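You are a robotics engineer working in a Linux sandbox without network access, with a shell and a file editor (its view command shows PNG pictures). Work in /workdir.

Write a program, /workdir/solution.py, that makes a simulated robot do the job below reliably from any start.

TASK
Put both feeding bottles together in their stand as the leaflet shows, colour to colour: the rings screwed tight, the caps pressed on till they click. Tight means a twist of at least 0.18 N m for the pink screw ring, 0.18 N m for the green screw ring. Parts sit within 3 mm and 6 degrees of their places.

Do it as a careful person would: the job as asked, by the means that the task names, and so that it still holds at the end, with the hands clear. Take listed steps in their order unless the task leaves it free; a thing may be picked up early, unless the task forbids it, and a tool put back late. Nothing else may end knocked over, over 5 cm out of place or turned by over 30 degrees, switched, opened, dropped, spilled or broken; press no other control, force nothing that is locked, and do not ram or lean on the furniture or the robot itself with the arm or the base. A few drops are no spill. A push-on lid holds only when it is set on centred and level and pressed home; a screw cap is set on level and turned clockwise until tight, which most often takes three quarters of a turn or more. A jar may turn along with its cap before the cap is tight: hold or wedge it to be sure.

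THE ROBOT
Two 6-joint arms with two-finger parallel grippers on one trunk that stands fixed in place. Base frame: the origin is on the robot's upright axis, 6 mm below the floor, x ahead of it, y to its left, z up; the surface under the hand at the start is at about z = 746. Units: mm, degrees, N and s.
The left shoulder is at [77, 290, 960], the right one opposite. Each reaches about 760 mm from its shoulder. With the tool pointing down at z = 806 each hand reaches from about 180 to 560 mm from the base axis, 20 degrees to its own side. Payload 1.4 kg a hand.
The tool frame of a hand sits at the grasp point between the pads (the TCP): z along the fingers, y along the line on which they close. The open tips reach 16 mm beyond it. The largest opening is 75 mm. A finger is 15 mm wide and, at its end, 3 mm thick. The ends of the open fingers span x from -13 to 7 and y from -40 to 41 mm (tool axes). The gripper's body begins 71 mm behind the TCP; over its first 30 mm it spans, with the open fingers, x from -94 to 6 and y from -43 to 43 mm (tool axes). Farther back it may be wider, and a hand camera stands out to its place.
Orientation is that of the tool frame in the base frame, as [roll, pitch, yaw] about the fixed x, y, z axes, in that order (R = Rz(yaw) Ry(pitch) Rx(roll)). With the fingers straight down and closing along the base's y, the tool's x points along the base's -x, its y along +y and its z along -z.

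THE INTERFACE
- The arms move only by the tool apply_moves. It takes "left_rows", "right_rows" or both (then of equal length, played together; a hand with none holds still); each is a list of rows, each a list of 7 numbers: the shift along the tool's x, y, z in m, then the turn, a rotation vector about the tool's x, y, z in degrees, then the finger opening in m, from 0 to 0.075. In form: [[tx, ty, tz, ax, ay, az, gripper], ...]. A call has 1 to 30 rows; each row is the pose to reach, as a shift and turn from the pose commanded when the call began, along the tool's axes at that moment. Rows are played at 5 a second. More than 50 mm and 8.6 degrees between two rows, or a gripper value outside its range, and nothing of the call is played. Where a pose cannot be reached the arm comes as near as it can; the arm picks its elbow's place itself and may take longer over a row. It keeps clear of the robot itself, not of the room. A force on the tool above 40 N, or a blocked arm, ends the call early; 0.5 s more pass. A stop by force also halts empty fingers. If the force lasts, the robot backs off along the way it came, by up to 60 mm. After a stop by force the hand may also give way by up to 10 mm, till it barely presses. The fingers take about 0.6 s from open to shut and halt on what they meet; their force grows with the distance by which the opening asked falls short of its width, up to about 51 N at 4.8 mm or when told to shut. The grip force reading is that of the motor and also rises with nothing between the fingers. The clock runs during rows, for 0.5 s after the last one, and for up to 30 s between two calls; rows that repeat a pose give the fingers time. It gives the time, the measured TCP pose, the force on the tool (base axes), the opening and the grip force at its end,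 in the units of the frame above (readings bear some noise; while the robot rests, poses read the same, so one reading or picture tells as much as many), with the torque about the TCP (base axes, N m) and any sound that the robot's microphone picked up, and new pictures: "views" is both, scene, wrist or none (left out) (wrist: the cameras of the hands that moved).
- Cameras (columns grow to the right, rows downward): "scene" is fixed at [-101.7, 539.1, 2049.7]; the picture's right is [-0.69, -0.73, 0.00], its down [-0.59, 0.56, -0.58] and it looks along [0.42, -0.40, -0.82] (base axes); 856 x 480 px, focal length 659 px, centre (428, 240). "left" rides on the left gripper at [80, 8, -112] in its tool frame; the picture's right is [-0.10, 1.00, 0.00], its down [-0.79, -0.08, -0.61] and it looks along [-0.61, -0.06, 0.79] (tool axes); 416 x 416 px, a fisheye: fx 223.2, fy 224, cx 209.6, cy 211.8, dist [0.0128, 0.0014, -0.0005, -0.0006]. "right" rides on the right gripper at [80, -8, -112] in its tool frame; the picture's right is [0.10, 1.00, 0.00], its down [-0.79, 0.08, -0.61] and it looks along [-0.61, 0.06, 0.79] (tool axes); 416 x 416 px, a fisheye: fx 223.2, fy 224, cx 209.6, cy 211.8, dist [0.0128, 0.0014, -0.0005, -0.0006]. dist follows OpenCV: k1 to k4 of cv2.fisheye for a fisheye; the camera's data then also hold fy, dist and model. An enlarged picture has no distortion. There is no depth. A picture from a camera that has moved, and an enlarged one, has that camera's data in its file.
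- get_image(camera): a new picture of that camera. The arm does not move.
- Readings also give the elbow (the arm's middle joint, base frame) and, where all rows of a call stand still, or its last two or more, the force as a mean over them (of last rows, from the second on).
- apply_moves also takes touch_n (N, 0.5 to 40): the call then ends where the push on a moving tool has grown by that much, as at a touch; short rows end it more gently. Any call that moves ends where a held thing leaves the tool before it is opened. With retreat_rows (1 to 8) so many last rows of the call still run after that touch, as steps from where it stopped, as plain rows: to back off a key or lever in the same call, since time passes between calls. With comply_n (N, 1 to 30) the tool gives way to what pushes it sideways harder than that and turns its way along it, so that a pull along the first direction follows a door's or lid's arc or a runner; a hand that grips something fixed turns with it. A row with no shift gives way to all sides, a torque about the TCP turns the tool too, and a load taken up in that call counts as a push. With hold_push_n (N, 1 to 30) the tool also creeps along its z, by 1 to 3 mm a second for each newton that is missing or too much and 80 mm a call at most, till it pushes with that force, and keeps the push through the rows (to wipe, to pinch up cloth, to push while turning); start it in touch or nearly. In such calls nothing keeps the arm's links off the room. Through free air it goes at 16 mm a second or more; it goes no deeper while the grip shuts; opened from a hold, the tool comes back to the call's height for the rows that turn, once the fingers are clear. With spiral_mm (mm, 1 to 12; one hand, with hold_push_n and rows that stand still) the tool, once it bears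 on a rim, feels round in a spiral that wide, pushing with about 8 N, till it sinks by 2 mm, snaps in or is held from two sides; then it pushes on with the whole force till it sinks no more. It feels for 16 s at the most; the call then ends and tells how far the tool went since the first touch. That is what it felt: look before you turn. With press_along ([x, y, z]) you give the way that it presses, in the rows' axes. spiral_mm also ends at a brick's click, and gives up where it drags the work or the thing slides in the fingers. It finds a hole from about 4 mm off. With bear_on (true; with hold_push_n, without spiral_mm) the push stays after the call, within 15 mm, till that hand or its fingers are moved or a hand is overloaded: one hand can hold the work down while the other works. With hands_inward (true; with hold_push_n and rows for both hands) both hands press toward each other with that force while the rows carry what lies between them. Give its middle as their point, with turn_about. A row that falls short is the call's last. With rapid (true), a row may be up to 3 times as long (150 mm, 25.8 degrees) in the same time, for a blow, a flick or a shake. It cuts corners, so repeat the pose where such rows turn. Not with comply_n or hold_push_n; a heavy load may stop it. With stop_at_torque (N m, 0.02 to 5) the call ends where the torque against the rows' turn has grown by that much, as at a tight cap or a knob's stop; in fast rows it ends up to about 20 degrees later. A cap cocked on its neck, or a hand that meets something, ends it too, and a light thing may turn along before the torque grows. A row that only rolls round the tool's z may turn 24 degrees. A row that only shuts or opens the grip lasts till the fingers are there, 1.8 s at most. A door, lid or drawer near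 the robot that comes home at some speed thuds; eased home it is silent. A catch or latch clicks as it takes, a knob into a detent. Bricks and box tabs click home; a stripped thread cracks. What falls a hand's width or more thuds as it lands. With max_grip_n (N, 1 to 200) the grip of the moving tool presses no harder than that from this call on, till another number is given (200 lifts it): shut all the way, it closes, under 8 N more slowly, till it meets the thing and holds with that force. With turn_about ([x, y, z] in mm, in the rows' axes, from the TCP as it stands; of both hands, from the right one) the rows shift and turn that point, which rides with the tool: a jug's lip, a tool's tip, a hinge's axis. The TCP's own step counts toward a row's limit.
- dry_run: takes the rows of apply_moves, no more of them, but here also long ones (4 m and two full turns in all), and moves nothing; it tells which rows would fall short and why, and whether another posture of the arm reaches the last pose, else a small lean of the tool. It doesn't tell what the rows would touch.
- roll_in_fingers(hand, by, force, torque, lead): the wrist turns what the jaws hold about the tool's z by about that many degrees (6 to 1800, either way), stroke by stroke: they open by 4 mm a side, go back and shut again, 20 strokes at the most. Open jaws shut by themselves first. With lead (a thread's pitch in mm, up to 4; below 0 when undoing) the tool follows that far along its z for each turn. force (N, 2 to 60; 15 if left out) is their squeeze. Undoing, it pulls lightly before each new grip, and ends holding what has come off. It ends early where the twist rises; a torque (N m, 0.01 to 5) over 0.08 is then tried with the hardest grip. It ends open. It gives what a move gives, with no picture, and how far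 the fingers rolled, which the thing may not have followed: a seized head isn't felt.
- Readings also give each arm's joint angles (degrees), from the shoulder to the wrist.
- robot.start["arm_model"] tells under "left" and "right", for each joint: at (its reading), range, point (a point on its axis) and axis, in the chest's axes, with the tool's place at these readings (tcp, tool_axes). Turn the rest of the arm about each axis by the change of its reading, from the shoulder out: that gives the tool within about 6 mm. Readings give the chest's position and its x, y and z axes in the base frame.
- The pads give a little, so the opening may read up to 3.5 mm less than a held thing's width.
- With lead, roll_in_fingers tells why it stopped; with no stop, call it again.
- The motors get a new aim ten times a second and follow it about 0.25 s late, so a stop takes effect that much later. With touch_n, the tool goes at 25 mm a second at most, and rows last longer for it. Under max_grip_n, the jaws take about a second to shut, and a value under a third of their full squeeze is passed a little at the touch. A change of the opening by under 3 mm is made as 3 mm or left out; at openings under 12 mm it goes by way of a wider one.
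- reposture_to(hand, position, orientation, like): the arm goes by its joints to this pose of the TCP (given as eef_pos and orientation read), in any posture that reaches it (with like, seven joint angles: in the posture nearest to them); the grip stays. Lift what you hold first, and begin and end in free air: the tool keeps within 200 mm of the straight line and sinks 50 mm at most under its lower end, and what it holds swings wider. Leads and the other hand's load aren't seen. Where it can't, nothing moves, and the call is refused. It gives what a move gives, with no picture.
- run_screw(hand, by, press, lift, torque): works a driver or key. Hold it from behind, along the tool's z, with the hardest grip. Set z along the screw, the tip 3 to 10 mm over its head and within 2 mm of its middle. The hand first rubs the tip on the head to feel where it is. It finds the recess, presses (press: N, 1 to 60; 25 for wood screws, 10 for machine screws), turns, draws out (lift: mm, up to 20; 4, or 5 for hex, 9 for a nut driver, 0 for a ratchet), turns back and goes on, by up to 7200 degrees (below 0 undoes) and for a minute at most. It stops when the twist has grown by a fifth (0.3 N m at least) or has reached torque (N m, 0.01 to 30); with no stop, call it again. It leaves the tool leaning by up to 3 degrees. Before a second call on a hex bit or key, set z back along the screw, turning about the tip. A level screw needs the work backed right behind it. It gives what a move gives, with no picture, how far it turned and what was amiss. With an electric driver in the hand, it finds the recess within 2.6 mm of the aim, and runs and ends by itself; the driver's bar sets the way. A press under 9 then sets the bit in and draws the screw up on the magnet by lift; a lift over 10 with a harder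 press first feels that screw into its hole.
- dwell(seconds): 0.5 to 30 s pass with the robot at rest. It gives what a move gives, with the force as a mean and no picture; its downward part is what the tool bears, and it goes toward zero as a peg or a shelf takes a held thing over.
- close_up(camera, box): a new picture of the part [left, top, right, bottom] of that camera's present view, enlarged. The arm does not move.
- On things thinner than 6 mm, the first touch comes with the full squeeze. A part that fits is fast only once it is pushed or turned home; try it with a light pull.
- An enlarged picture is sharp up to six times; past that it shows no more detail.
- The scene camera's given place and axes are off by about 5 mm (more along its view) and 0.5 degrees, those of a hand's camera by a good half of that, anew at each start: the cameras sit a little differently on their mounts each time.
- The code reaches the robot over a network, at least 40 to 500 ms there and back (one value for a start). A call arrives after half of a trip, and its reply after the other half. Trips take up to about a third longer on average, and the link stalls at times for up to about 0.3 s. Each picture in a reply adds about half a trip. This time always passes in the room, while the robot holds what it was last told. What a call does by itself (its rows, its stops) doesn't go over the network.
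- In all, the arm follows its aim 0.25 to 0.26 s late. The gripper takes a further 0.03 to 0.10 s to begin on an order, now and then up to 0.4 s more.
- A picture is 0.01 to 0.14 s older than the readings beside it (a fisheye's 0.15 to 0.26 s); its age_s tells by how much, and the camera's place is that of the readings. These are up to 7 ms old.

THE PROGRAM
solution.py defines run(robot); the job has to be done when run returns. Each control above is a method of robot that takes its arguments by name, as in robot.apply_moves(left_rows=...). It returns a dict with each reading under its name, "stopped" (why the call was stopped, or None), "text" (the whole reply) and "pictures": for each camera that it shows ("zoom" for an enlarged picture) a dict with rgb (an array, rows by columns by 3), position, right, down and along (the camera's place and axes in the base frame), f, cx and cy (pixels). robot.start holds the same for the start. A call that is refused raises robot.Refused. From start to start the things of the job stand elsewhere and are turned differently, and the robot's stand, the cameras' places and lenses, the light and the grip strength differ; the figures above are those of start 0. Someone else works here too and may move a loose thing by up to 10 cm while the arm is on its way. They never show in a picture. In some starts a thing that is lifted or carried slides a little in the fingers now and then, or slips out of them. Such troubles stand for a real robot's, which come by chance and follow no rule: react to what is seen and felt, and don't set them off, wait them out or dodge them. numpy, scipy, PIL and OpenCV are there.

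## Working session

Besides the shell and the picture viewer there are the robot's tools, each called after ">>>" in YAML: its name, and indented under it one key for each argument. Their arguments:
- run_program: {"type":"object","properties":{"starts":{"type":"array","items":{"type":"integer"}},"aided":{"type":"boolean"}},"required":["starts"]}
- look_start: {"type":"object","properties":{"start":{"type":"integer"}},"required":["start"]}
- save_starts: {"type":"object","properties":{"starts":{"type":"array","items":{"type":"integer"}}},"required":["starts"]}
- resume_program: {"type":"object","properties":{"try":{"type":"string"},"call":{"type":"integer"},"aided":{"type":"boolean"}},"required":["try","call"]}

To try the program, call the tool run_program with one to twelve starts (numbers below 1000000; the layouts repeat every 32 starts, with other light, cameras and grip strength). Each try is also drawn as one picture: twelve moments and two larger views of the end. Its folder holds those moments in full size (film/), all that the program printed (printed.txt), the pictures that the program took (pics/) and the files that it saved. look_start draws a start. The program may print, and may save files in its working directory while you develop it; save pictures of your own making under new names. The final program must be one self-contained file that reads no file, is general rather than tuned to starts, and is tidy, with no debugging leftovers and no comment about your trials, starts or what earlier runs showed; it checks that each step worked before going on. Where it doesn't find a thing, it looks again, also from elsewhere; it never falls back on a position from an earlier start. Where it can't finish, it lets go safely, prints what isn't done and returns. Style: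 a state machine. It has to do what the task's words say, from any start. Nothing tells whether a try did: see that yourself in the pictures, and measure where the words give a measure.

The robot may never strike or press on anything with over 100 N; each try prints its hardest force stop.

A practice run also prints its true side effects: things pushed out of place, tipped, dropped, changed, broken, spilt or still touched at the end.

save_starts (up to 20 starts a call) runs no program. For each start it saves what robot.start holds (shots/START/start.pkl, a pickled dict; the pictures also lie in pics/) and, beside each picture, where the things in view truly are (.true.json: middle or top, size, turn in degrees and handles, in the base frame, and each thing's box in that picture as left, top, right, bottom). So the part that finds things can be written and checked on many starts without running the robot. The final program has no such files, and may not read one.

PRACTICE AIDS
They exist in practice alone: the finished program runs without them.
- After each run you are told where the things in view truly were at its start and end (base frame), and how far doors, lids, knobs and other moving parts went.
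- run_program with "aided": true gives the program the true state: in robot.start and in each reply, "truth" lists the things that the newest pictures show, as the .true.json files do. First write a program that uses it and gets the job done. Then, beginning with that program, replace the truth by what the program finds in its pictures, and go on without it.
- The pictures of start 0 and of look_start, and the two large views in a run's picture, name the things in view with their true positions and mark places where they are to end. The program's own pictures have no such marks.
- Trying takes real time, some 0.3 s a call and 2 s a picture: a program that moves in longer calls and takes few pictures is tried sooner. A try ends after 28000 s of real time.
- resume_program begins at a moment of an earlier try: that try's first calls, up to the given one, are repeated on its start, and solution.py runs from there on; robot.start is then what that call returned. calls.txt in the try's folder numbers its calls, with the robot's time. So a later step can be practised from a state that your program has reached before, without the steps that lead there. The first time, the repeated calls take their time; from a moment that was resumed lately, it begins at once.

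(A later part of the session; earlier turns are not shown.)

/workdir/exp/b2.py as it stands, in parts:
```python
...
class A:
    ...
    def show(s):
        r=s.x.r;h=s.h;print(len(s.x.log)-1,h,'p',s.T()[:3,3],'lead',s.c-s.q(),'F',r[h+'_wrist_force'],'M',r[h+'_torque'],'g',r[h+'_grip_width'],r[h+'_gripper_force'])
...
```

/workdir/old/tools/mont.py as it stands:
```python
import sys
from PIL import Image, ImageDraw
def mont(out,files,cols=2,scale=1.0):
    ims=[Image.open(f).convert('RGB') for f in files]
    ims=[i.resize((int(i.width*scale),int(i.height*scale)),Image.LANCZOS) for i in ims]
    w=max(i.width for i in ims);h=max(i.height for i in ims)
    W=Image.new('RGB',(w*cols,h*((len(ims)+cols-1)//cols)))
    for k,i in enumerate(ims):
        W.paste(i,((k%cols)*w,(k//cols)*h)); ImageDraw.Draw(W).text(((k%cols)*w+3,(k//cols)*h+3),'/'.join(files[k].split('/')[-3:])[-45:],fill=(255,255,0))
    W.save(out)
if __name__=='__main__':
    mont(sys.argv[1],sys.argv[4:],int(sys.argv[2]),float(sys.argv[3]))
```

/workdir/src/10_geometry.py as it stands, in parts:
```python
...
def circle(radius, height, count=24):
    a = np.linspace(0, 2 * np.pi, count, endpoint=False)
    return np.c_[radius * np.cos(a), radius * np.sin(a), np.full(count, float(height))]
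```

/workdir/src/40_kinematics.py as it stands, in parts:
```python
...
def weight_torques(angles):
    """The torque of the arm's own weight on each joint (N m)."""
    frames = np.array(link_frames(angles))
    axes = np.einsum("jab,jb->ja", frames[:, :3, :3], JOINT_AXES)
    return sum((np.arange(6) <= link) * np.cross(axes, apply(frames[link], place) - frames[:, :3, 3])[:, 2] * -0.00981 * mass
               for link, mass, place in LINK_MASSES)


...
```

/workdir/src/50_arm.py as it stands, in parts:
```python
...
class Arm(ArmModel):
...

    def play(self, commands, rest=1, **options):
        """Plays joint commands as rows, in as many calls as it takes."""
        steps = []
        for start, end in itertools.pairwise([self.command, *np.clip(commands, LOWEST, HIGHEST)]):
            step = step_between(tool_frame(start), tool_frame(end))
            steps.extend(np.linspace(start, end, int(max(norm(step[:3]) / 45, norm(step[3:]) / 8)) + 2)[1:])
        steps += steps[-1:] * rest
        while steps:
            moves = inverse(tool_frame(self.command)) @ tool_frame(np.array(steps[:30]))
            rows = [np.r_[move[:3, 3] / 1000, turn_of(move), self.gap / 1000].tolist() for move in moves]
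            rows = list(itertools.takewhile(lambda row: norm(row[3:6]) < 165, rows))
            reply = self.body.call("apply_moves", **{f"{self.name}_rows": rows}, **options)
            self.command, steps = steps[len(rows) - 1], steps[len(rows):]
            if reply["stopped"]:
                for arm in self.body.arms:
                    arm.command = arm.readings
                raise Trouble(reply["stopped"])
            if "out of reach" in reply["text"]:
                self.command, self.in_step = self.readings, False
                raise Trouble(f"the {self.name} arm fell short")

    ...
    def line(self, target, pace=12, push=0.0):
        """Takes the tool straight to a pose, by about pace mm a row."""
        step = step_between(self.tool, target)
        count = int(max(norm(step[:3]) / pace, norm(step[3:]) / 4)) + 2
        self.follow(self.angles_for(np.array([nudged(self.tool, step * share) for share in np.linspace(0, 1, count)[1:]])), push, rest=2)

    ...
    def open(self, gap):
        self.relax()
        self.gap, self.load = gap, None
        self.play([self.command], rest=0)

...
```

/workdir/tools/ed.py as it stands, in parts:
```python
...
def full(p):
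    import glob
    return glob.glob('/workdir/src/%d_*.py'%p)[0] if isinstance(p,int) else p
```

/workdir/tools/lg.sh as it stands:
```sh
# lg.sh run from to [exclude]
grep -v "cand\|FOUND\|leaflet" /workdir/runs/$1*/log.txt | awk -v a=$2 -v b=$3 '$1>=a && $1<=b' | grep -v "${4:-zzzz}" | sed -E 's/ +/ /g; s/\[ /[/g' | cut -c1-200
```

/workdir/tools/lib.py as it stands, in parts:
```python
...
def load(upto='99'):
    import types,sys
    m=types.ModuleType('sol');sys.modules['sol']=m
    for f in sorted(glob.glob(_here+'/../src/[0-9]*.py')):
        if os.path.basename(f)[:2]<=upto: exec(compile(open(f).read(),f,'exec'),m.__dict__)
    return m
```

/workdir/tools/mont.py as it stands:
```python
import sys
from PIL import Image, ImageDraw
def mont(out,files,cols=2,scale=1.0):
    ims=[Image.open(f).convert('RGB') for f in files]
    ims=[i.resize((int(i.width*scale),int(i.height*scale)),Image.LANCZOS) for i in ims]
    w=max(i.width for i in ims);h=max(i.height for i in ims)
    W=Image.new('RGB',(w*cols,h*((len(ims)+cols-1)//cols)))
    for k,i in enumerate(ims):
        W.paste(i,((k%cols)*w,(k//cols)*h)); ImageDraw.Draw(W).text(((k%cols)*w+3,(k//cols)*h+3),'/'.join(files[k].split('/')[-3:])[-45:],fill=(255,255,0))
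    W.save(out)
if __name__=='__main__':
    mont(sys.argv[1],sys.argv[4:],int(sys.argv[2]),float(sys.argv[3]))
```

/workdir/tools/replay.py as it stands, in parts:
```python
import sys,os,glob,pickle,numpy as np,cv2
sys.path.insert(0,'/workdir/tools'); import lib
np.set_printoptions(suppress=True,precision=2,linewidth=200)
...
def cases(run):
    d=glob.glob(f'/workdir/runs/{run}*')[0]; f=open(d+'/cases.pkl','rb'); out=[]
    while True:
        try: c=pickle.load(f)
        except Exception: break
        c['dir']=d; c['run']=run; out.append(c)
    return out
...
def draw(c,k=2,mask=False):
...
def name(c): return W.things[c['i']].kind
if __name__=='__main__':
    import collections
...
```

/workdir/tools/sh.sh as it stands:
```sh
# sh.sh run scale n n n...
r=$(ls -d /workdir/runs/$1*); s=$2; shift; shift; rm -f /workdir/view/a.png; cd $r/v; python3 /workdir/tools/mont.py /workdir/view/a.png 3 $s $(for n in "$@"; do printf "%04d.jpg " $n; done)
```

```bash
cd /workdir && bash tools/lg.sh 028_start4 335 423 "saw"; echo; bash tools/lg.sh 028_start7 205 272 "saw"
```

```text
335 settle [5.2 -2.8 1.8 -0.1 0. -0.7] -> [0.6 0.9 0.5 0.3 0.2 0.5] 1
336 line [-1. -1. -0.8 -0. 0.1 0.3] F [1.2 -0.1 4.3] 75.0
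338 settle [-1. -1.2 1.8 0. 0.1 0.3] -> [-0.7 -0.7 0.2 0.2 -0. 0.3] 1
339 shut 47.7
339 LIFT
340 line [-1.6 -3.1 -7.9 -0.9 0.5 -0.1] F [-1.2 -0.3 -4.7] 47.7
340 CARRY
342 in hand True pink ring 0.72 0.80 0 [-0.6 -0. 0.1 -0.2 -0.3 0.2] err [1.1 1.5 -1.9] tilt 1/1
342 PLACE
342 settle [0.3 -1. -1.5 0.2 -0.1 -0.2] -> [0.3 -1. -1.5 0.2 -0.1 -0.2] 0
343 line [-0.3 -1.5 -9.5 -0.3 1. -0.2] F [12.6 5.7 1.2] 47.9
344 miss pink bottle 0.57 0.13
344 in hand True pink ring 0.68 0.39 0 [-0.5 -0.4 0.3 0.1 -1. -0.1] err [2.1 1.5 0.8] tilt 1/0
354 settle [0.3 -1.1 -1.9 0.6 0.6 -0.2] -> [0.6 0.3 1.2 0.4 -0.5 -0.3] 10
355 settle [0.6 0.3 9.7 0.4 -0.5 -0.3] -> [-0.2 -0.2 -1.2 -0.1 0.5 -0.2] 1
356 line [-1.2 -0.1 0.9 0. 0.4 -0.1] F [11.1 3.8 4.3] 47.9
356 SCREW
358 follow [-2.1 -0.2 -4.8 -0.2 0.8 0.6] lead [0.4 5.6 -0.2 5.3 2.9 -1.1] W [-7.9 -9.5 7.3 -0.6 0.5 1.4]
358 RELEASE
361 line [-13.1 -12.1 -28.5 -2.9 3.2 0.2] F [0.4 0.7 -1.9] 74.9
361 CHECK
362 find_at True pink ring ['0.71 0.76', '0.67 0.75'] [-4. -4.3 6.6 3.5 -2.8 -1. ]
362 PRINT check: the pink ring does not sit in its place
362 RECOVER
362 CHOOSE
362 PICK left pink ring to pink bottle cost 12 alpha 55 h 12 [-23. 46. -17. -69. -36. -39.] 
366 settle [-1.3 0.6 -1.4 1. 0.1 1.1] -> [-1.3 0.6 -1.4 1. 0.1 1.1] 0
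367 line [-0.6 -2. -1.5 0.5 0.2 0. ] F [2.2 -1.5 4.1] 75.0
371 settle [-0.8 -1.9 1.4 0.6 -0.1 0. ] -> [0.4 -0.4 0.6 0.4 -0.2 0.4] 3
372 shut 48.3
372 LIFT
373 line [-1.5 0.6 -18.5 0.8 1.8 0. ] F [1.9 -1.1 -3.5] 48.3
373 CARRY
375 miss pink bottle 0.09 0.86
376 miss pink bottle 0.03 1.00
376 LOST pink bottle
376 in hand True pink ring 0.78 0.83 0 [-0.2 -0.1 0.7 1.9 -1.1 -2.6] err [2.4 1.8 -1.9] tilt 4/5
376 PRINT carry: the pink ring or its place has shifted
376 RECOVER
376 CARRY
376 PRINT carry: the pink ring cannot be put down as it is held
376 RECOVER
376 CARRY
378 in hand True pink ring 0.86 0.84 0 [-0.5 0. 0.2 0.3 -0.9 -0.4] err [2.3 -0.1 -2.4] tilt 1/0
378 PLACE
380 settle [-4.2 1.4 -6.1 -0.1 1.1 0.3] -> [-2. 1. -3.2 0.1 0.2 -0. ] 2
381 line [-2.1 1.7 -0.8 0.1 0.6 0.1] F [0.4 -1.5 3.7] 48.2
385 settle [-2.1 1.7 5.2 0.1 0.6 0.1] -> [-0.1 -1.6 4.8 -0.2 -0.1 -0.1] 4
385 RELEASE
388 line [-1.2 -0.1 -8.8 0.4 0.7 -0. ] F [-0.6 0.3 -5.2] 75.0
388 CHECK
389 miss wood stand 0.55 0.66
390 miss wood stand 0.58 0.76
390 LOST wood stand
391 find_at True pink bottle ['0.88 1.00', '0.89 1.00'] [-0.4 2.1 1.7 -0.8 0. 0.1]
392 find_at True pink ring ['0.94 0.80', '0.95 0.80'] [0.6 2.8 -0.3 -0.2 0.5 0.6]
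392 CHOOSE
392 SEARCH
395 CHOOSE
395 SEARCH
397 CHOOSE
397 SEARCH
399 CHOOSE
399 SEARCH
402 CHOOSE
402 PICK right pink ring to pink bottle cost 9 alpha 45 h 12 [25. 50. -30. -51. 34. 42.] turned 103 proud 4.3
405 settle [3.1 4.9 4.7 0.1 -1.7 0.2] -> [-1.3 -0.9 -4. -0.6 0.6 -0.6] 1
406 line [-3.9 -2.4 -14. -0.9 1.6 -0.2] F [0.1 -0.2 1.8] 74.9
407 miss pink ring 0.61 0.18
409 settle [-3.8 -2.4 -11.9 -0.9 1.6 -0.3] -> [-0.4 0.2 -0.8 0.2 0.3 -0. ] 2
410 shut 48.2
410 SCREW
412 follow [-1.8 -1. -5.5 0. 1.3 0.3] lead [0.3 4.8 1.4 4.2 2.5 -0.9] W [-7.7 -9. 7.3 0. 1.2 0.5]
412 RELEASE
416 line [-18.1 -14.6 -35.9 -3.8 4.3 0.3] F [-0.2 -0.4 -4.1] 75.0
416 CHECK
417 find_at True pink ring ['0.13 0.73', '0.78 0.70'] [-2.6 -7.2 6. 5.9 -1. -8.3]
417 PRINT check: the pink ring does not sit in its place
417 FINISH
423 PRINT Not done: the ring step of the pink bottle, the cap step of the pink bottle, the cap step of the green bottle
423 left [0.35 -0.39 -0.13 -1.46 -0.69 -1.03 0. 0.05 0.1 0.38 1.26 0. 1.77 -0.91 -1.44 0.08 0.14 0.03 -0.51 0.45 -0.24 0.17 -0.59 0. ]
423 right [-0.07 0.22 -0.32 3.59 0.97 -1.59 0. 0.06 0.02 0.23 0.73 0. -3.14 0.14 6.47 0.14 0.05 0.01 -0.72 -0.43 0.55 -0.29 -0.79 0. ]
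423 table 748.8 750.0
423 wood stand loose [554.2 -48.5 766.8] err [1.2 1.5 -1.2] tilt 0/0
423 grey block loose [542.9 358.1 766.8] err [-0.1 1.1 -1.2] tilt 0/0
423 pink bottle loose [560.2 0.9 820.3] err [4.2 -2.1 -0.7] tilt 1/0
423 green bottle loose [550.6 -100.6 819.8] err [1.6 0.4 -1.2] tilt 0/0
423 blue tube seated [560. 1. 841.] err [4. -3. -1.] tilt 1/0
423 blue tube seated [550.5 -100.5 841.1] err [1.5 0.5 -0.9] tilt 0/0
423 amber teat seated [559.5 1.2 909.6] err [3.5 -1.8 -0.4] tilt 1/0
423 amber teat seated [550.2 -100.3 909.3] err [1.2 0.7 -0.7] tilt 0/0
423 pink ring loose [557.1 -6. 888.4] err [1.1 -9. 2.4] tilt 6/0
423 green ring seated [550.3 -100.4 883.1] err [1.3 0.6 0.1] tilt 0/0
423 pink cap loose [376.3 -163.8 773.6] err [1.3 0.2 -1.4] tilt 0/0
423 green cap loose [477.8 -272.6 773.7] err [0.8 0.4 -1.3] tilt 0/0
423 cpu 48.380663894

205 find_at True amber teat ['1.00 1.00', '1.00 1.00'] [-0.4 0.5 2.3 -0.3 -0.4 -0. ]
205 CHOOSE
205 PICK left green ring to green bottle cost 8 alpha 40 h 12 [-29. 71. -41. -70. -7. -8.] 
209 settle [-4.2 6.6 2.7 0.2 -0. 0.1] -> [2.1 -0.6 4.9 -1.2 -1.8 0.1] 2
210 line [1. -0.1 6.5 -0.5 -0.5 0.1] F [-8.3 5.3 2.8] 74.8
212 settle [-0.2 -1.4 9. -0.6 -0.6 -0. ] -> [-0.9 -0. -0.5 -0.2 -0.3 0.2] 1
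213 shut 48.2
213 LIFT
214 line [-5. 1.7 -13.7 0.4 0.8 -0. ] F [-0.2 0. -4.4] 48.2
214 CARRY
216 in hand True green ring 0.82 0.83 0 [-1.1 -2. 1. -0.1 0.6 0.2] err [1.8 -1.7 -2.8] tilt 1/1
216 PLACE
217 settle [6. 0.1 -0. -0.9 0. 0.1] -> [-0.5 1.4 -4.2 0.2 1.1 -0.4] 1
218 line [-1.1 2.2 -0.9 0.6 0.7 -0. ] F [1.2 0.4 3. ] 48.2
219 in hand True green ring 0.70 0.75 0 [-1. -0.2 0.8 0.1 -1.8 -0.1] err [0.9 -2. -1. ] tilt 2/1
223 settle [0.3 4.2 6.5 1.7 -0.8 0. ] -> [-0.1 0.1 -0.2 0.2 -0.3 1. ] 4
225 settle [-0.1 0.1 8.3 0.2 -0.3 1. ] -> [1.4 0. 3.7 0.5 -0.3 1.3] 2
226 line [6.7 0.7 14.4 0.3 -2.6 0.4] F [3.3 -6.3 5.9] 48.2
226 PRINT place: the green ring does not go down into its place
226 RECOVER
227 line [0.6 3. -2.2 0.5 0.1 0.3] F [0.3 1.5 -3.5] 48.2
227 CARRY
228 in hand True green ring 0.80 0.85 0 [0.7 0.2 0.1 0.1 1.7 -0.1] err [0.6 -2. -1.2] tilt 0/2
228 PLACE
229 settle [0.7 3.9 -3.3 0.2 -0.1 0.4] -> [-2.7 -0.4 0.3 -0.9 0.2 -0.3] 1
230 line [-2. -0.2 -1.5 -0. 0.6 -0.3] F [0.1 -0.5 2.7] 48.2
231 in hand False green ring 0.62 0.75 0 [0. 0. 0. 0. 0. 0.] err [1.4 -1.2 -2.5] tilt 0/1
231 PRINT place: the green ring is not in the hand as it should be
231 RECOVER
232 line [-0.7 -1.2 -5.4 0.2 0.7 -0.3] F [0.9 -0.7 -4.2] 48.2
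232 CARRY
233 in hand True green ring 0.74 0.85 0 [-0.7 -0.4 0.6 0.1 -0.4 -0. ] err [0.7 -2.2 -1.9] tilt 1/1
233 PLACE
234 settle [-0.2 -1.1 -5.9 0.4 0.4 -0.3] -> [0.1 -0.4 -2.1 0.3 0.1 -0.6] 1
235 line [-2.1 2.3 -0.2 0.5 0.3 -0.3] F [-1.5 0. 3.3] 48.2
236 in hand True green ring 0.62 0.76 1 [-0.5 0.3 1.4 -0.4 0.4 0.2] err [2.9 -0.5 -3.1] tilt 1/2
242 settle [-0.6 3.8 7. 0.6 0.8 -0.2] -> [-0.1 -0.8 0.4 -0. 0.2 0.7] 6
244 settle [-0.1 -0.8 8.9 -0. 0.2 0.7] -> [1.2 0.1 2.2 0.5 0.3 1. ] 2
245 line [1.5 1.5 6. -0. -0.6 0.2] F [3.4 -4.9 2.2] 48.2
245 PRINT place: the green ring does not go down into its place
245 RECOVER
246 line [-0.4 -1.3 -1.9 0.1 -0.2 -0.3] F [-0.4 0. -4. ] 48.2
246 CARRY
248 in hand True green ring 0.73 0.85 0 [0.3 -0.1 -1.1 -0.1 0.2 0.1] err [2.1 -2.3 -2.5] tilt 1/1
248 PLACE
251 settle [-2.8 -0.3 3.9 0.3 0.4 -0. ] -> [-0.3 -0.9 -1.4 -0. 0. 0.3] 3
252 line [-3.1 0.5 -0.6 0.2 0.6 0.2] F [0.1 -0.8 3. ] 48.2
253 settle [-3.1 0.5 5.4 0.2 0.6 0.2] -> [-1.1 0.4 -0. 0.3 0.5 0.2] 1
253 RELEASE
256 line [-2. -0. -6.6 0.1 0.4 -0.1] F [-0.5 -0.3 -4.4] 75.0
256 CHECK
258 CHOOSE
258 PICK left green ring to green bottle cost 8 alpha 40 h 12 [-18. 49. 5. -93. -8. -9.] 
260 settle [-3.9 2.4 -7.1 -0.4 0.4 0.8] -> [-0.9 2.1 -4.5 -0.3 -0.2 0.5] 1
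261 line [-1.8 0.6 -0.5 -0. 0.5 0.2] F [1.1 0.5 2.7] 75.0
263 settle [-0.5 1.4 2.7 0. 0.3 0.3] -> [-0.7 0.4 0.1 0. 0.3 0.2] 1
264 shut 48.2
264 LIFT
265 line [-2.7 0.6 -7.3 0.2 0.4 -0.1] F [0.5 0.2 -4.7] 48.2
265 CARRY
267 in hand True green ring 0.75 0.86 0 [0.5 -2. 2.2 -0.1 0.1 0.2] err [1.6 -2.1 -2.2] tilt 1/1
267 PLACE
269 settle [0. 5.1 -3.8 0.1 1.1 0.4] -> [0.2 0.3 -2.5 -0.3 0.5 -0.2] 2
270 line [-1.5 1.4 -0.3 0.1 0.8 0. ] F [0.4 0.6 2.2] 48.2
271 in hand False green ring 0.61 0.76 1 [0. 0. 0. 0. 0. 0.] err [0.5 -2. -4.1] tilt 1/1
271 PRINT place: the green ring is not in the hand as it should be
271 FINISH
```

```bash
cd /workdir && bash tools/lg.sh 028_start15 455 520; bash tools/sh.sh 028_start15 0.8 509 511 516
```

```text
455 settle [-2.3 1.9 2.2 0.9 0.7 0. ] -> [0.4 -0.6 -0. 0.4 0.3 -0.2] 3
456 settle [0.4 -0.6 8.5 0.4 0.3 -0.2] -> [2.2 -1.6 -1.2 0.6 0.8 -0.1] 1
457 line [0.2 -0.3 3.2 0.3 0.3 -0.1] F [2.1 -1.8 8.8] 47.6
457 RELEASE
460 line [-2. 0.8 -4.1 0.2 0.3 0. ] F [-0.5 0.4 -4.4] 74.6
460 CHECK
461 saw l wood stand 0.94 0.43 s0 [435.2 1.2 756.2] err [1.2 1.2 -0.8] tilt 0/0
461 saw l pink bottle 0.82 1.00 s0 [428.9 52.6 810. ] err [0.9 1.6 0. ] tilt 0/0
461 find_at True pink bottle ['0.82 1.00', '0.81 1.00'] [-1. -0.2 0.8 -0.3 -0.1 -0. ]
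461 CHOOSE
461 PICK right pink cap to pink bottle cost 2 alpha 30 h 19 [0. 42. 11. -73. 22. 45.] 
465 settle [-4.7 -5.8 -1.5 -0.3 0.8 -0.9] -> [-0.5 -0.2 -0.2 0.3 -0.4 0. ] 1
466 line [-0.8 0.4 1.9 0.2 0.2 0.1] F [0.1 -1.5 4.1] 75.0
467 saw r pink cap 0.98 1.00 s0 [518.7 -267. 763.1] err [0.7 1. -0.9] tilt 0/0
470 settle [-0.6 0. 3.8 0.2 0.2 0.1] -> [0.4 0.1 1.5 0.1 -0.1 0.3] 3
471 shut 48.0
471 LIFT
472 line [-2.4 0.3 -4.2 -0. 1. 0. ] F [0.1 0.4 -5.4] 47.9
472 CARRY
474 in hand True pink cap 0.95 0.77 2 [-1. 0.4 1.3 -0. -1.4 0. ] err [3.2 0.4 -2.5] tilt 1/0
474 PLACE
475 settle [2.1 4.2 -0.2 1.2 -0.8 -0.4] -> [-1.6 0.2 -0.7 0.1 -0.2 0. ] 1
476 line [-1. -0.1 1.2 -0.2 0.1 -0. ] F [0.5 0.6 3.7] 49.0
477 saw r pink bottle 0.85 1.00 s5 [429. 51.3 810.3] err [1. 0.3 0.3] tilt 0/0
477 in hand True pink cap 0.87 0.81 2 [0.3 -0. -1.5 0.1 1.9 -0.1] err [0.6 0.6 -0.7] tilt 2/2
487 settle [-1.1 -1.8 8.7 -2. 1.4 -0.1] -> [0.9 1.1 2.5 -1.6 1.3 0.5] 10
489 settle [0.9 1.1 10. -1.6 1.3 0.5] -> [2.1 2.3 2.6 -1.6 1.4 0.4] 2
490 line [0.2 0.9 -0.9 -0.3 0.1 0.3] F [7.7 7. 2.1] 49.0
490 PRESS
491 shut 48.6
492 follow [-0.8 -0.8 -1.6 -0.2 0.2 0. ] lead [-0. 1.4 1.6 2.6 -0.3 -0.2] W [-2.1 -0.9 3.9 0.8 -0.4 0.4]
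493 follow [-1.1 -0.9 -1.6 -0.2 0.3 0. ] lead [-0.1 4.5 3. 6.1 -0.4 -0. ] W [0.2 0.7 12.6 -0.3 1.1 0.3]
494 !! apply_moves ['heard: snap']
494 follow [-1. -1.3 -2.3 -0.4 0.3 -0. ] lead [-0.1 6.2 4.2 8.3 -0.5 -0. ] W [1. 1.1 19.1 -0.4 3.8 0.2]
494 RELEASE
497 line [-0.2 1.1 -6.9 -0.5 0.5 0.1] F [-6.4 -7.2 -4.8] 74.6
497 CHECK
498 saw r pink bottle 0.87 1.00 s2 [425.7 49.8 810.2] err [-2.3 -1.2 0.2] tilt 0/0
498 saw r pink cap 0.76 0.91 s0 [426.5 50.5 900.4] err [-1.5 -0.5 -1.6] tilt 0/0
498 find_at True pink cap ['0.76 0.91', '0.78 0.88'] [1. 0.7 -1.8 0.2 0. 0. ]
498 CHOOSE
498 PICK right green cap to green bottle cost 3 alpha 25 h 19 [29. 68. -40. -51. 9. 19.] 
500 settle [1.1 -0.3 4.1 -0. -0.8 -0.5] -> [1.1 -0.3 4.1 -0. -0.8 -0.5] 0
501 line [-0.9 -1.5 2.7 -0.3 0.1 -0.3] F [-0.3 0.9 3.3] 74.6
502 saw r green cap 0.98 1.00 s1 [562.9 -19.7 762.9] err [0.9 0.3 -1.1] tilt 0/0
505 settle [-1. -1.1 4.9 -0.2 0.1 -0.3] -> [0.4 -0. 0.9 -0.2 0.3 -0.2] 3
506 shut 47.9
506 LIFT
507 line [-2.4 -0.5 -11.1 -0.7 1.2 0. ] F [-0.1 0.2 -5. ] 47.9
507 CARRY
509 in hand True green cap 0.92 0.82 1 [-0.3 0.4 -0.3 0.5 1.9 -0.2] err [0.8 0.8 -2.7] tilt 2/0
509 PLACE
509 settle [1.6 2.5 -0.1 -1.6 1.2 0.4] -> [1.6 2.5 -0.1 -1.6 1.2 0.4] 0
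510 line [-1.6 0.6 -4.5 -1.1 0.8 0.1] F [8.1 7. 1.5] 49.0
511 saw r green bottle 0.86 1.00 s2 [439. -50.4 809.6] err [0. 0.6 -0.4] tilt 0/0
511 in hand False green cap 0.53 0.81 2 [0. 0. 0. 0. 0. 0.] err [0.3 0.3 -1.6] tilt 1/1
511 PRINT place: the green cap is not in the hand as it should be
511 RECOVER
512 line [-0.7 1.7 -5.6 -0.9 0.4 0.1] F [-1. 0.8 -5. ] 49.0
512 CARRY
513 in hand True green cap 0.89 0.81 2 [-0.2 -0.3 0.1 -0.2 -0.4 0.1] err [1. 1.1 -0.9] tilt 0/1
513 PLACE
514 settle [-0.3 1.9 -5.4 -0.5 0.2 0.1] -> [-0.1 1.6 2.6 0. -0.5 0. ] 1
515 line [-1.3 0.2 1.1 -0.4 0.2 0. ] F [-0.4 0.3 3.1] 49.0
516 saw r green bottle 0.86 1.00 s1 [439. -50.5 809.6] err [-0. 0.5 -0.4] tilt 0/0
516 in hand False green cap 0.62 0.80 2 [0. 0. 0. 0. 0. 0.] err [1. -0. -1.6] tilt 0/1
516 PRINT place: the green cap is not in the hand as it should be
516 RECOVER
517 line [1.6 1.3 -2.4 -0.5 0.2 -0.1] F [0.7 2.2 -3.5] 49.0
517 CARRY
518 in hand True green cap 0.92 0.88 1 [0.8 0.2 -1.2 0.2 2.9 -0.1] err [-0. -0.1 -0.2] tilt 3/1
518 PLACE
518 settle [0.4 0.6 -1.6 -2.7 2.2 -0.1] -> [0.4 0.6 -1.6 -2.7 2.2 -0.1] 0
519 line [-0.7 -0.6 -5.7 -1. 0.6 -0.1] F [8.8 5.7 1.2] 49.0
520 saw r green bottle 0.88 1.00 s1 [439.3 -50.5 809.6] err [0.3 0.5 -0.4] tilt 0/0
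520 in hand False green cap 0.59 0.81 5 [0. 0. 0. 0. 0. 0.] err [-0.2 -0.5 -0.4] tilt 1/4
520 PRINT place: the green cap is not in the hand as it should be
520 RECOVER
```

```bash
cd /workdir && cat > tools/show.py <<'E'
# show.py [-m] run:n[:kind] ...   refits the best recorded case and draws it
import sys; sys.path.insert(0,'/workdir/tools'); from replay import *
args=[a for a in sys.argv[1:] if a[0]!='-']; ims=[]; cache={}
for a in args:
    r,n,*k=a.split(':'); r=r.replace('s','_start')
    if r not in cache: cache[r]=cases(r)
    cs=[c for c in cache[r] if c['n']==int(n) and (not k or name(c)==k[0])]
    if not k: cs=[c for c in cs if c['i']==cs[-1]['i']]
    c=max(cs,key=lambda c:c['fit'][1]); ims.append(draw(c,1.5))
    if '-m' in sys.argv: ims.append(draw(c,1.5,True))
while len(ims)%3 and len(ims)>3: ims.append(ims[0]*0)
cv2.imwrite('/workdir/view/a.png',np.vstack([np.hstack(ims[i:i+3]) for i in range(0,len(ims),3)]))
E
sed -i "s|d=glob.glob(f'/workdir/runs/{run}\*')\[0\]|d=sorted(glob.glob(f'/workdir/runs/{run}*'))[0]|" tools/replay.py
export OMP_NUM_THREADS=1 OPENBLAS_NUM_THREADS=1; python3 tools/show.py 028s15:511 028s7:219 028s7:231 028s4:344 028s4:362 028s4:417
```

```text
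(no output)
```

View /workdir/view/a.png

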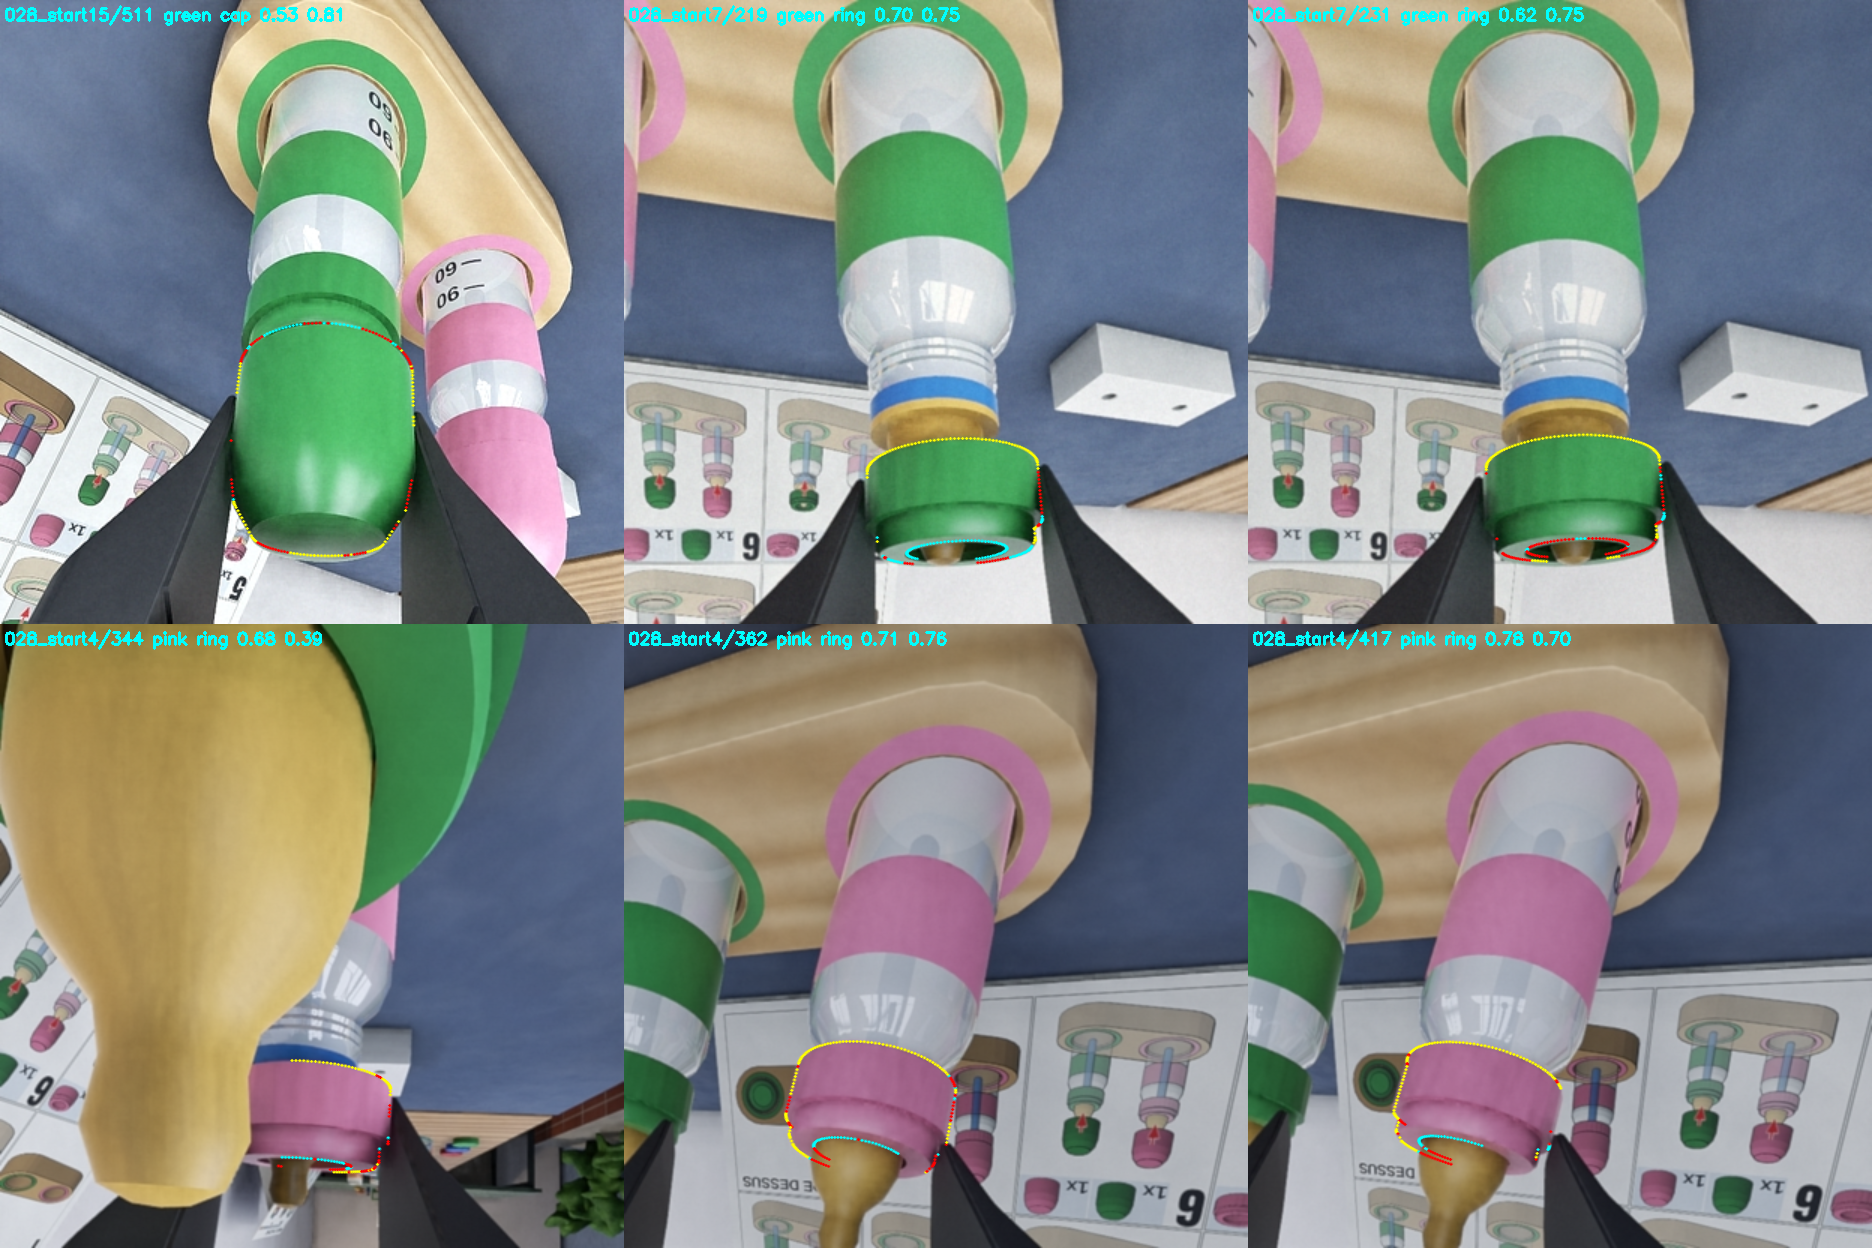

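```bash
cd /workdir && cat > tools/lead3.py <<'E'
import sys; sys.path.insert(0,'/workdir/tools'); import lib,glob,pickle,numpy as np
import matplotlib; matplotlib.use('Agg'); import matplotlib.pyplot as plt
S=lib.load()
def moves(d):
    f=open(d+'/moves.pkl','rb'); out=[]
    while True:
        try: out.append(pickle.load(f))
        except Exception: return out
if __name__=='__main__':
  fig,ax=plt.subplots(2,6,figsize=(22,10))
  for k,(d,arm) in enumerate([(d,a) for d in sorted(glob.glob(f'/workdir/runs/{sys.argv[1]}*')) for a in ('left','right')]):
    M=[m for m in moves(d) if m['arm']==arm and m['why'][0]=='follow' and m['why'][1] in('line','travel') and m['why'][2]!='place']
    for j in range(6):
        mv=np.array([(m['commands'][-1]-m['commands'][-2])[j] if len(m['commands'])>1 else 0 for m in M]); lead=np.array([(m['c1']-m['r1'])[j] for m in M]); tq=np.array([S.weight_torques(m['r1'])[j] for m in M])
        tot=np.array([(m['r1']-m['r0'])[j] for m in M]); ok=(abs(mv)>.15)&(abs(tot)>1)
        ax[0,j].plot(tq[ok] if j in(1,2,3,4) else np.array([m['r1'][j] for m in M])[ok],lead[ok],'.',color=f'C{k}'); ax[1,j].plot(np.clip(mv[ok],-3,3),lead[ok],'.',color=f'C{k}')
  for a in ax.ravel(): a.grid()
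  plt.tight_layout(); plt.savefig('/workdir/view/a.png',dpi=80)
E
python3 tools/lead3.py 028
```

```text
Traceback (most recent call last):
  File "/workdir/tools/lead3.py", line 2, in <module>
    import matplotlib; matplotlib.use('Agg'); import matplotlib.pyplot as plt
    ^^^^^^^^^^^^^^^^^
ModuleNotFoundError: No module named 'matplotlib'
```

View /workdir/view/a.png

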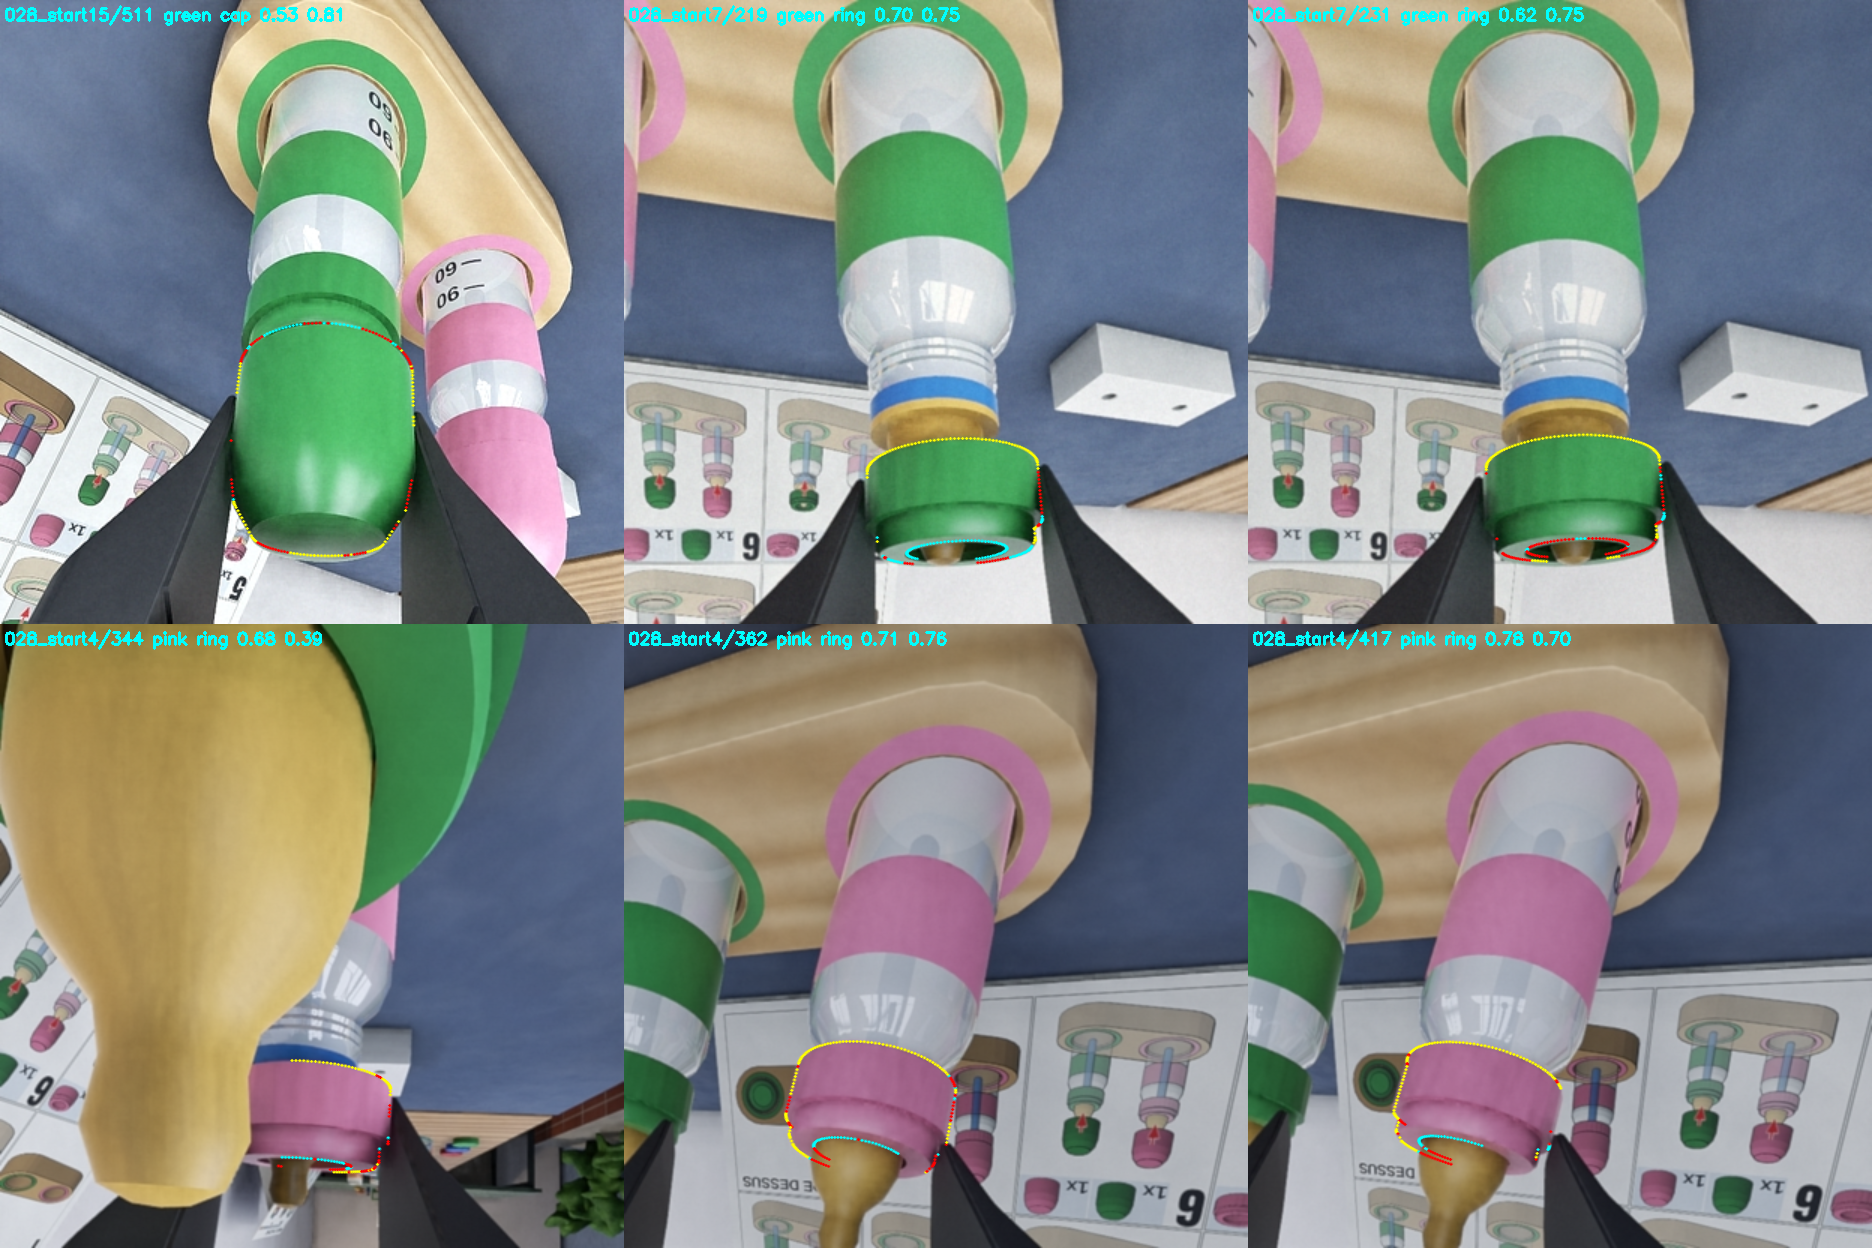

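```bash
cd /workdir && cat > tools/plot.py <<'E'
import numpy as np,cv2
COL=[(200,0,0),(0,0,220),(0,150,0),(0,150,220),(180,0,180),(150,150,0),(0,0,0),(120,120,120),(255,120,120),(120,120,255),(80,220,80),(0,80,150)]
def panel(series,title='',w=330,h=330,line=False):
    im=np.full((h,w,3),255,np.uint8); P=np.vstack([np.c_[x,y] for x,y in series if len(x)]); lo,hi=P.min(0),P.max(0); pad=(hi-lo)*.06+1e-6; lo=lo-pad; hi=hi+pad
    f=lambda p:(int((p[0]-lo[0])/(hi[0]-lo[0])*w),int(h-(p[1]-lo[1])/(hi[1]-lo[1])*h))
    for a in (0,1):
        s=10**np.floor(np.log10((hi-lo)[a]/3)); s*=5 if (hi-lo)[a]/s>18 else 2 if (hi-lo)[a]/s>8 else 1
        for v in np.arange(np.ceil(lo[a]/s),hi[a]/s)*s:
            p=[lo[0],lo[1]];q=[hi[0],hi[1]];p[a]=q[a]=v; cv2.line(im,f(p),f(q),(120,120,120) if abs(v)<1e-9 else (220,220,220)); cv2.putText(im,f'{v:.3g}',tuple(np.add(f(p),(2,-3))),0,.38,(0,0,0))
    for k,(x,y) in enumerate(series):
        for p in zip(x,y): cv2.circle(im,f(p),2,COL[k%12],-1)
        if line: cv2.polylines(im,[np.int32([f(p) for p in zip(x,y)])],False,COL[k%12])
    cv2.putText(im,title,(40,14),0,.45,(0,0,0)); cv2.rectangle(im,(0,0),(w-1,h-1),0); return im
def save(ims,cols): 
    ims=list(ims)
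    while len(ims)%cols: ims.append(ims[0]*0)
    cv2.imwrite('/workdir/view/a.png',np.vstack([np.hstack(ims[i:i+cols]) for i in range(0,len(ims),cols)]))
E
cat > tools/lead3.py <<'E'
import sys; sys.path.insert(0,'/workdir/tools'); import lib,glob,pickle,numpy as np,plot
S=lib.load()
def moves(d):
    f=open(d+'/moves.pkl','rb'); out=[]
    while True:
        try: out.append(pickle.load(f))
        except Exception: return out
if __name__=='__main__':
  P=[[] for _ in range(18)]
  for k,(d,arm) in enumerate([(d,a) for d in sorted(glob.glob(f'/workdir/runs/{sys.argv[1]}*')) for a in ('left','right')]):
    M=[m for m in moves(d) if m['arm']==arm and m['why'][0]=='follow' and m['why'][1] in('line','travel') and m['why'][2]!='place']
    J=[m for m in moves(d) if m['arm']==arm and m['why'][0]=='settle']
    for j in range(6):
        mv=np.array([(m['commands'][-1]-m['commands'][-2])[j] if len(m['commands'])>1 else 0 for m in M]); lead=np.array([(m['c1']-m['r1'])[j] for m in M]); tq=np.array([S.weight_torques(m['r1'])[j] for m in M])
        tot=np.array([(m['r1']-m['r0'])[j] for m in M]); ok=(abs(mv)>.15)&(abs(tot)>1)
        P[j].append((tq[ok] if j in(1,2,3,4) else np.array([m['r1'][j] for m in M])[ok],lead[ok])); P[6+j].append((np.clip(mv[ok],-3,3),lead[ok]))
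        mv=np.array([(m['r1']-m['r0'])[j] for m in J]); pk=np.array([(m['commands'][1]-m['r1'])[j] for m in J]); ok=(abs(mv)>.06)&(abs(mv)<2)
        P[12+j].append((mv[ok],pk[ok]))
  plot.save([plot.panel(p,['lead/torque','lead/last step','jog: peak-end/moved'][i//6]+f' J{i%6+1}') for i,p in enumerate(P)],6)
E
python3 tools/lead3.py 028
```

```text
(no output)
```

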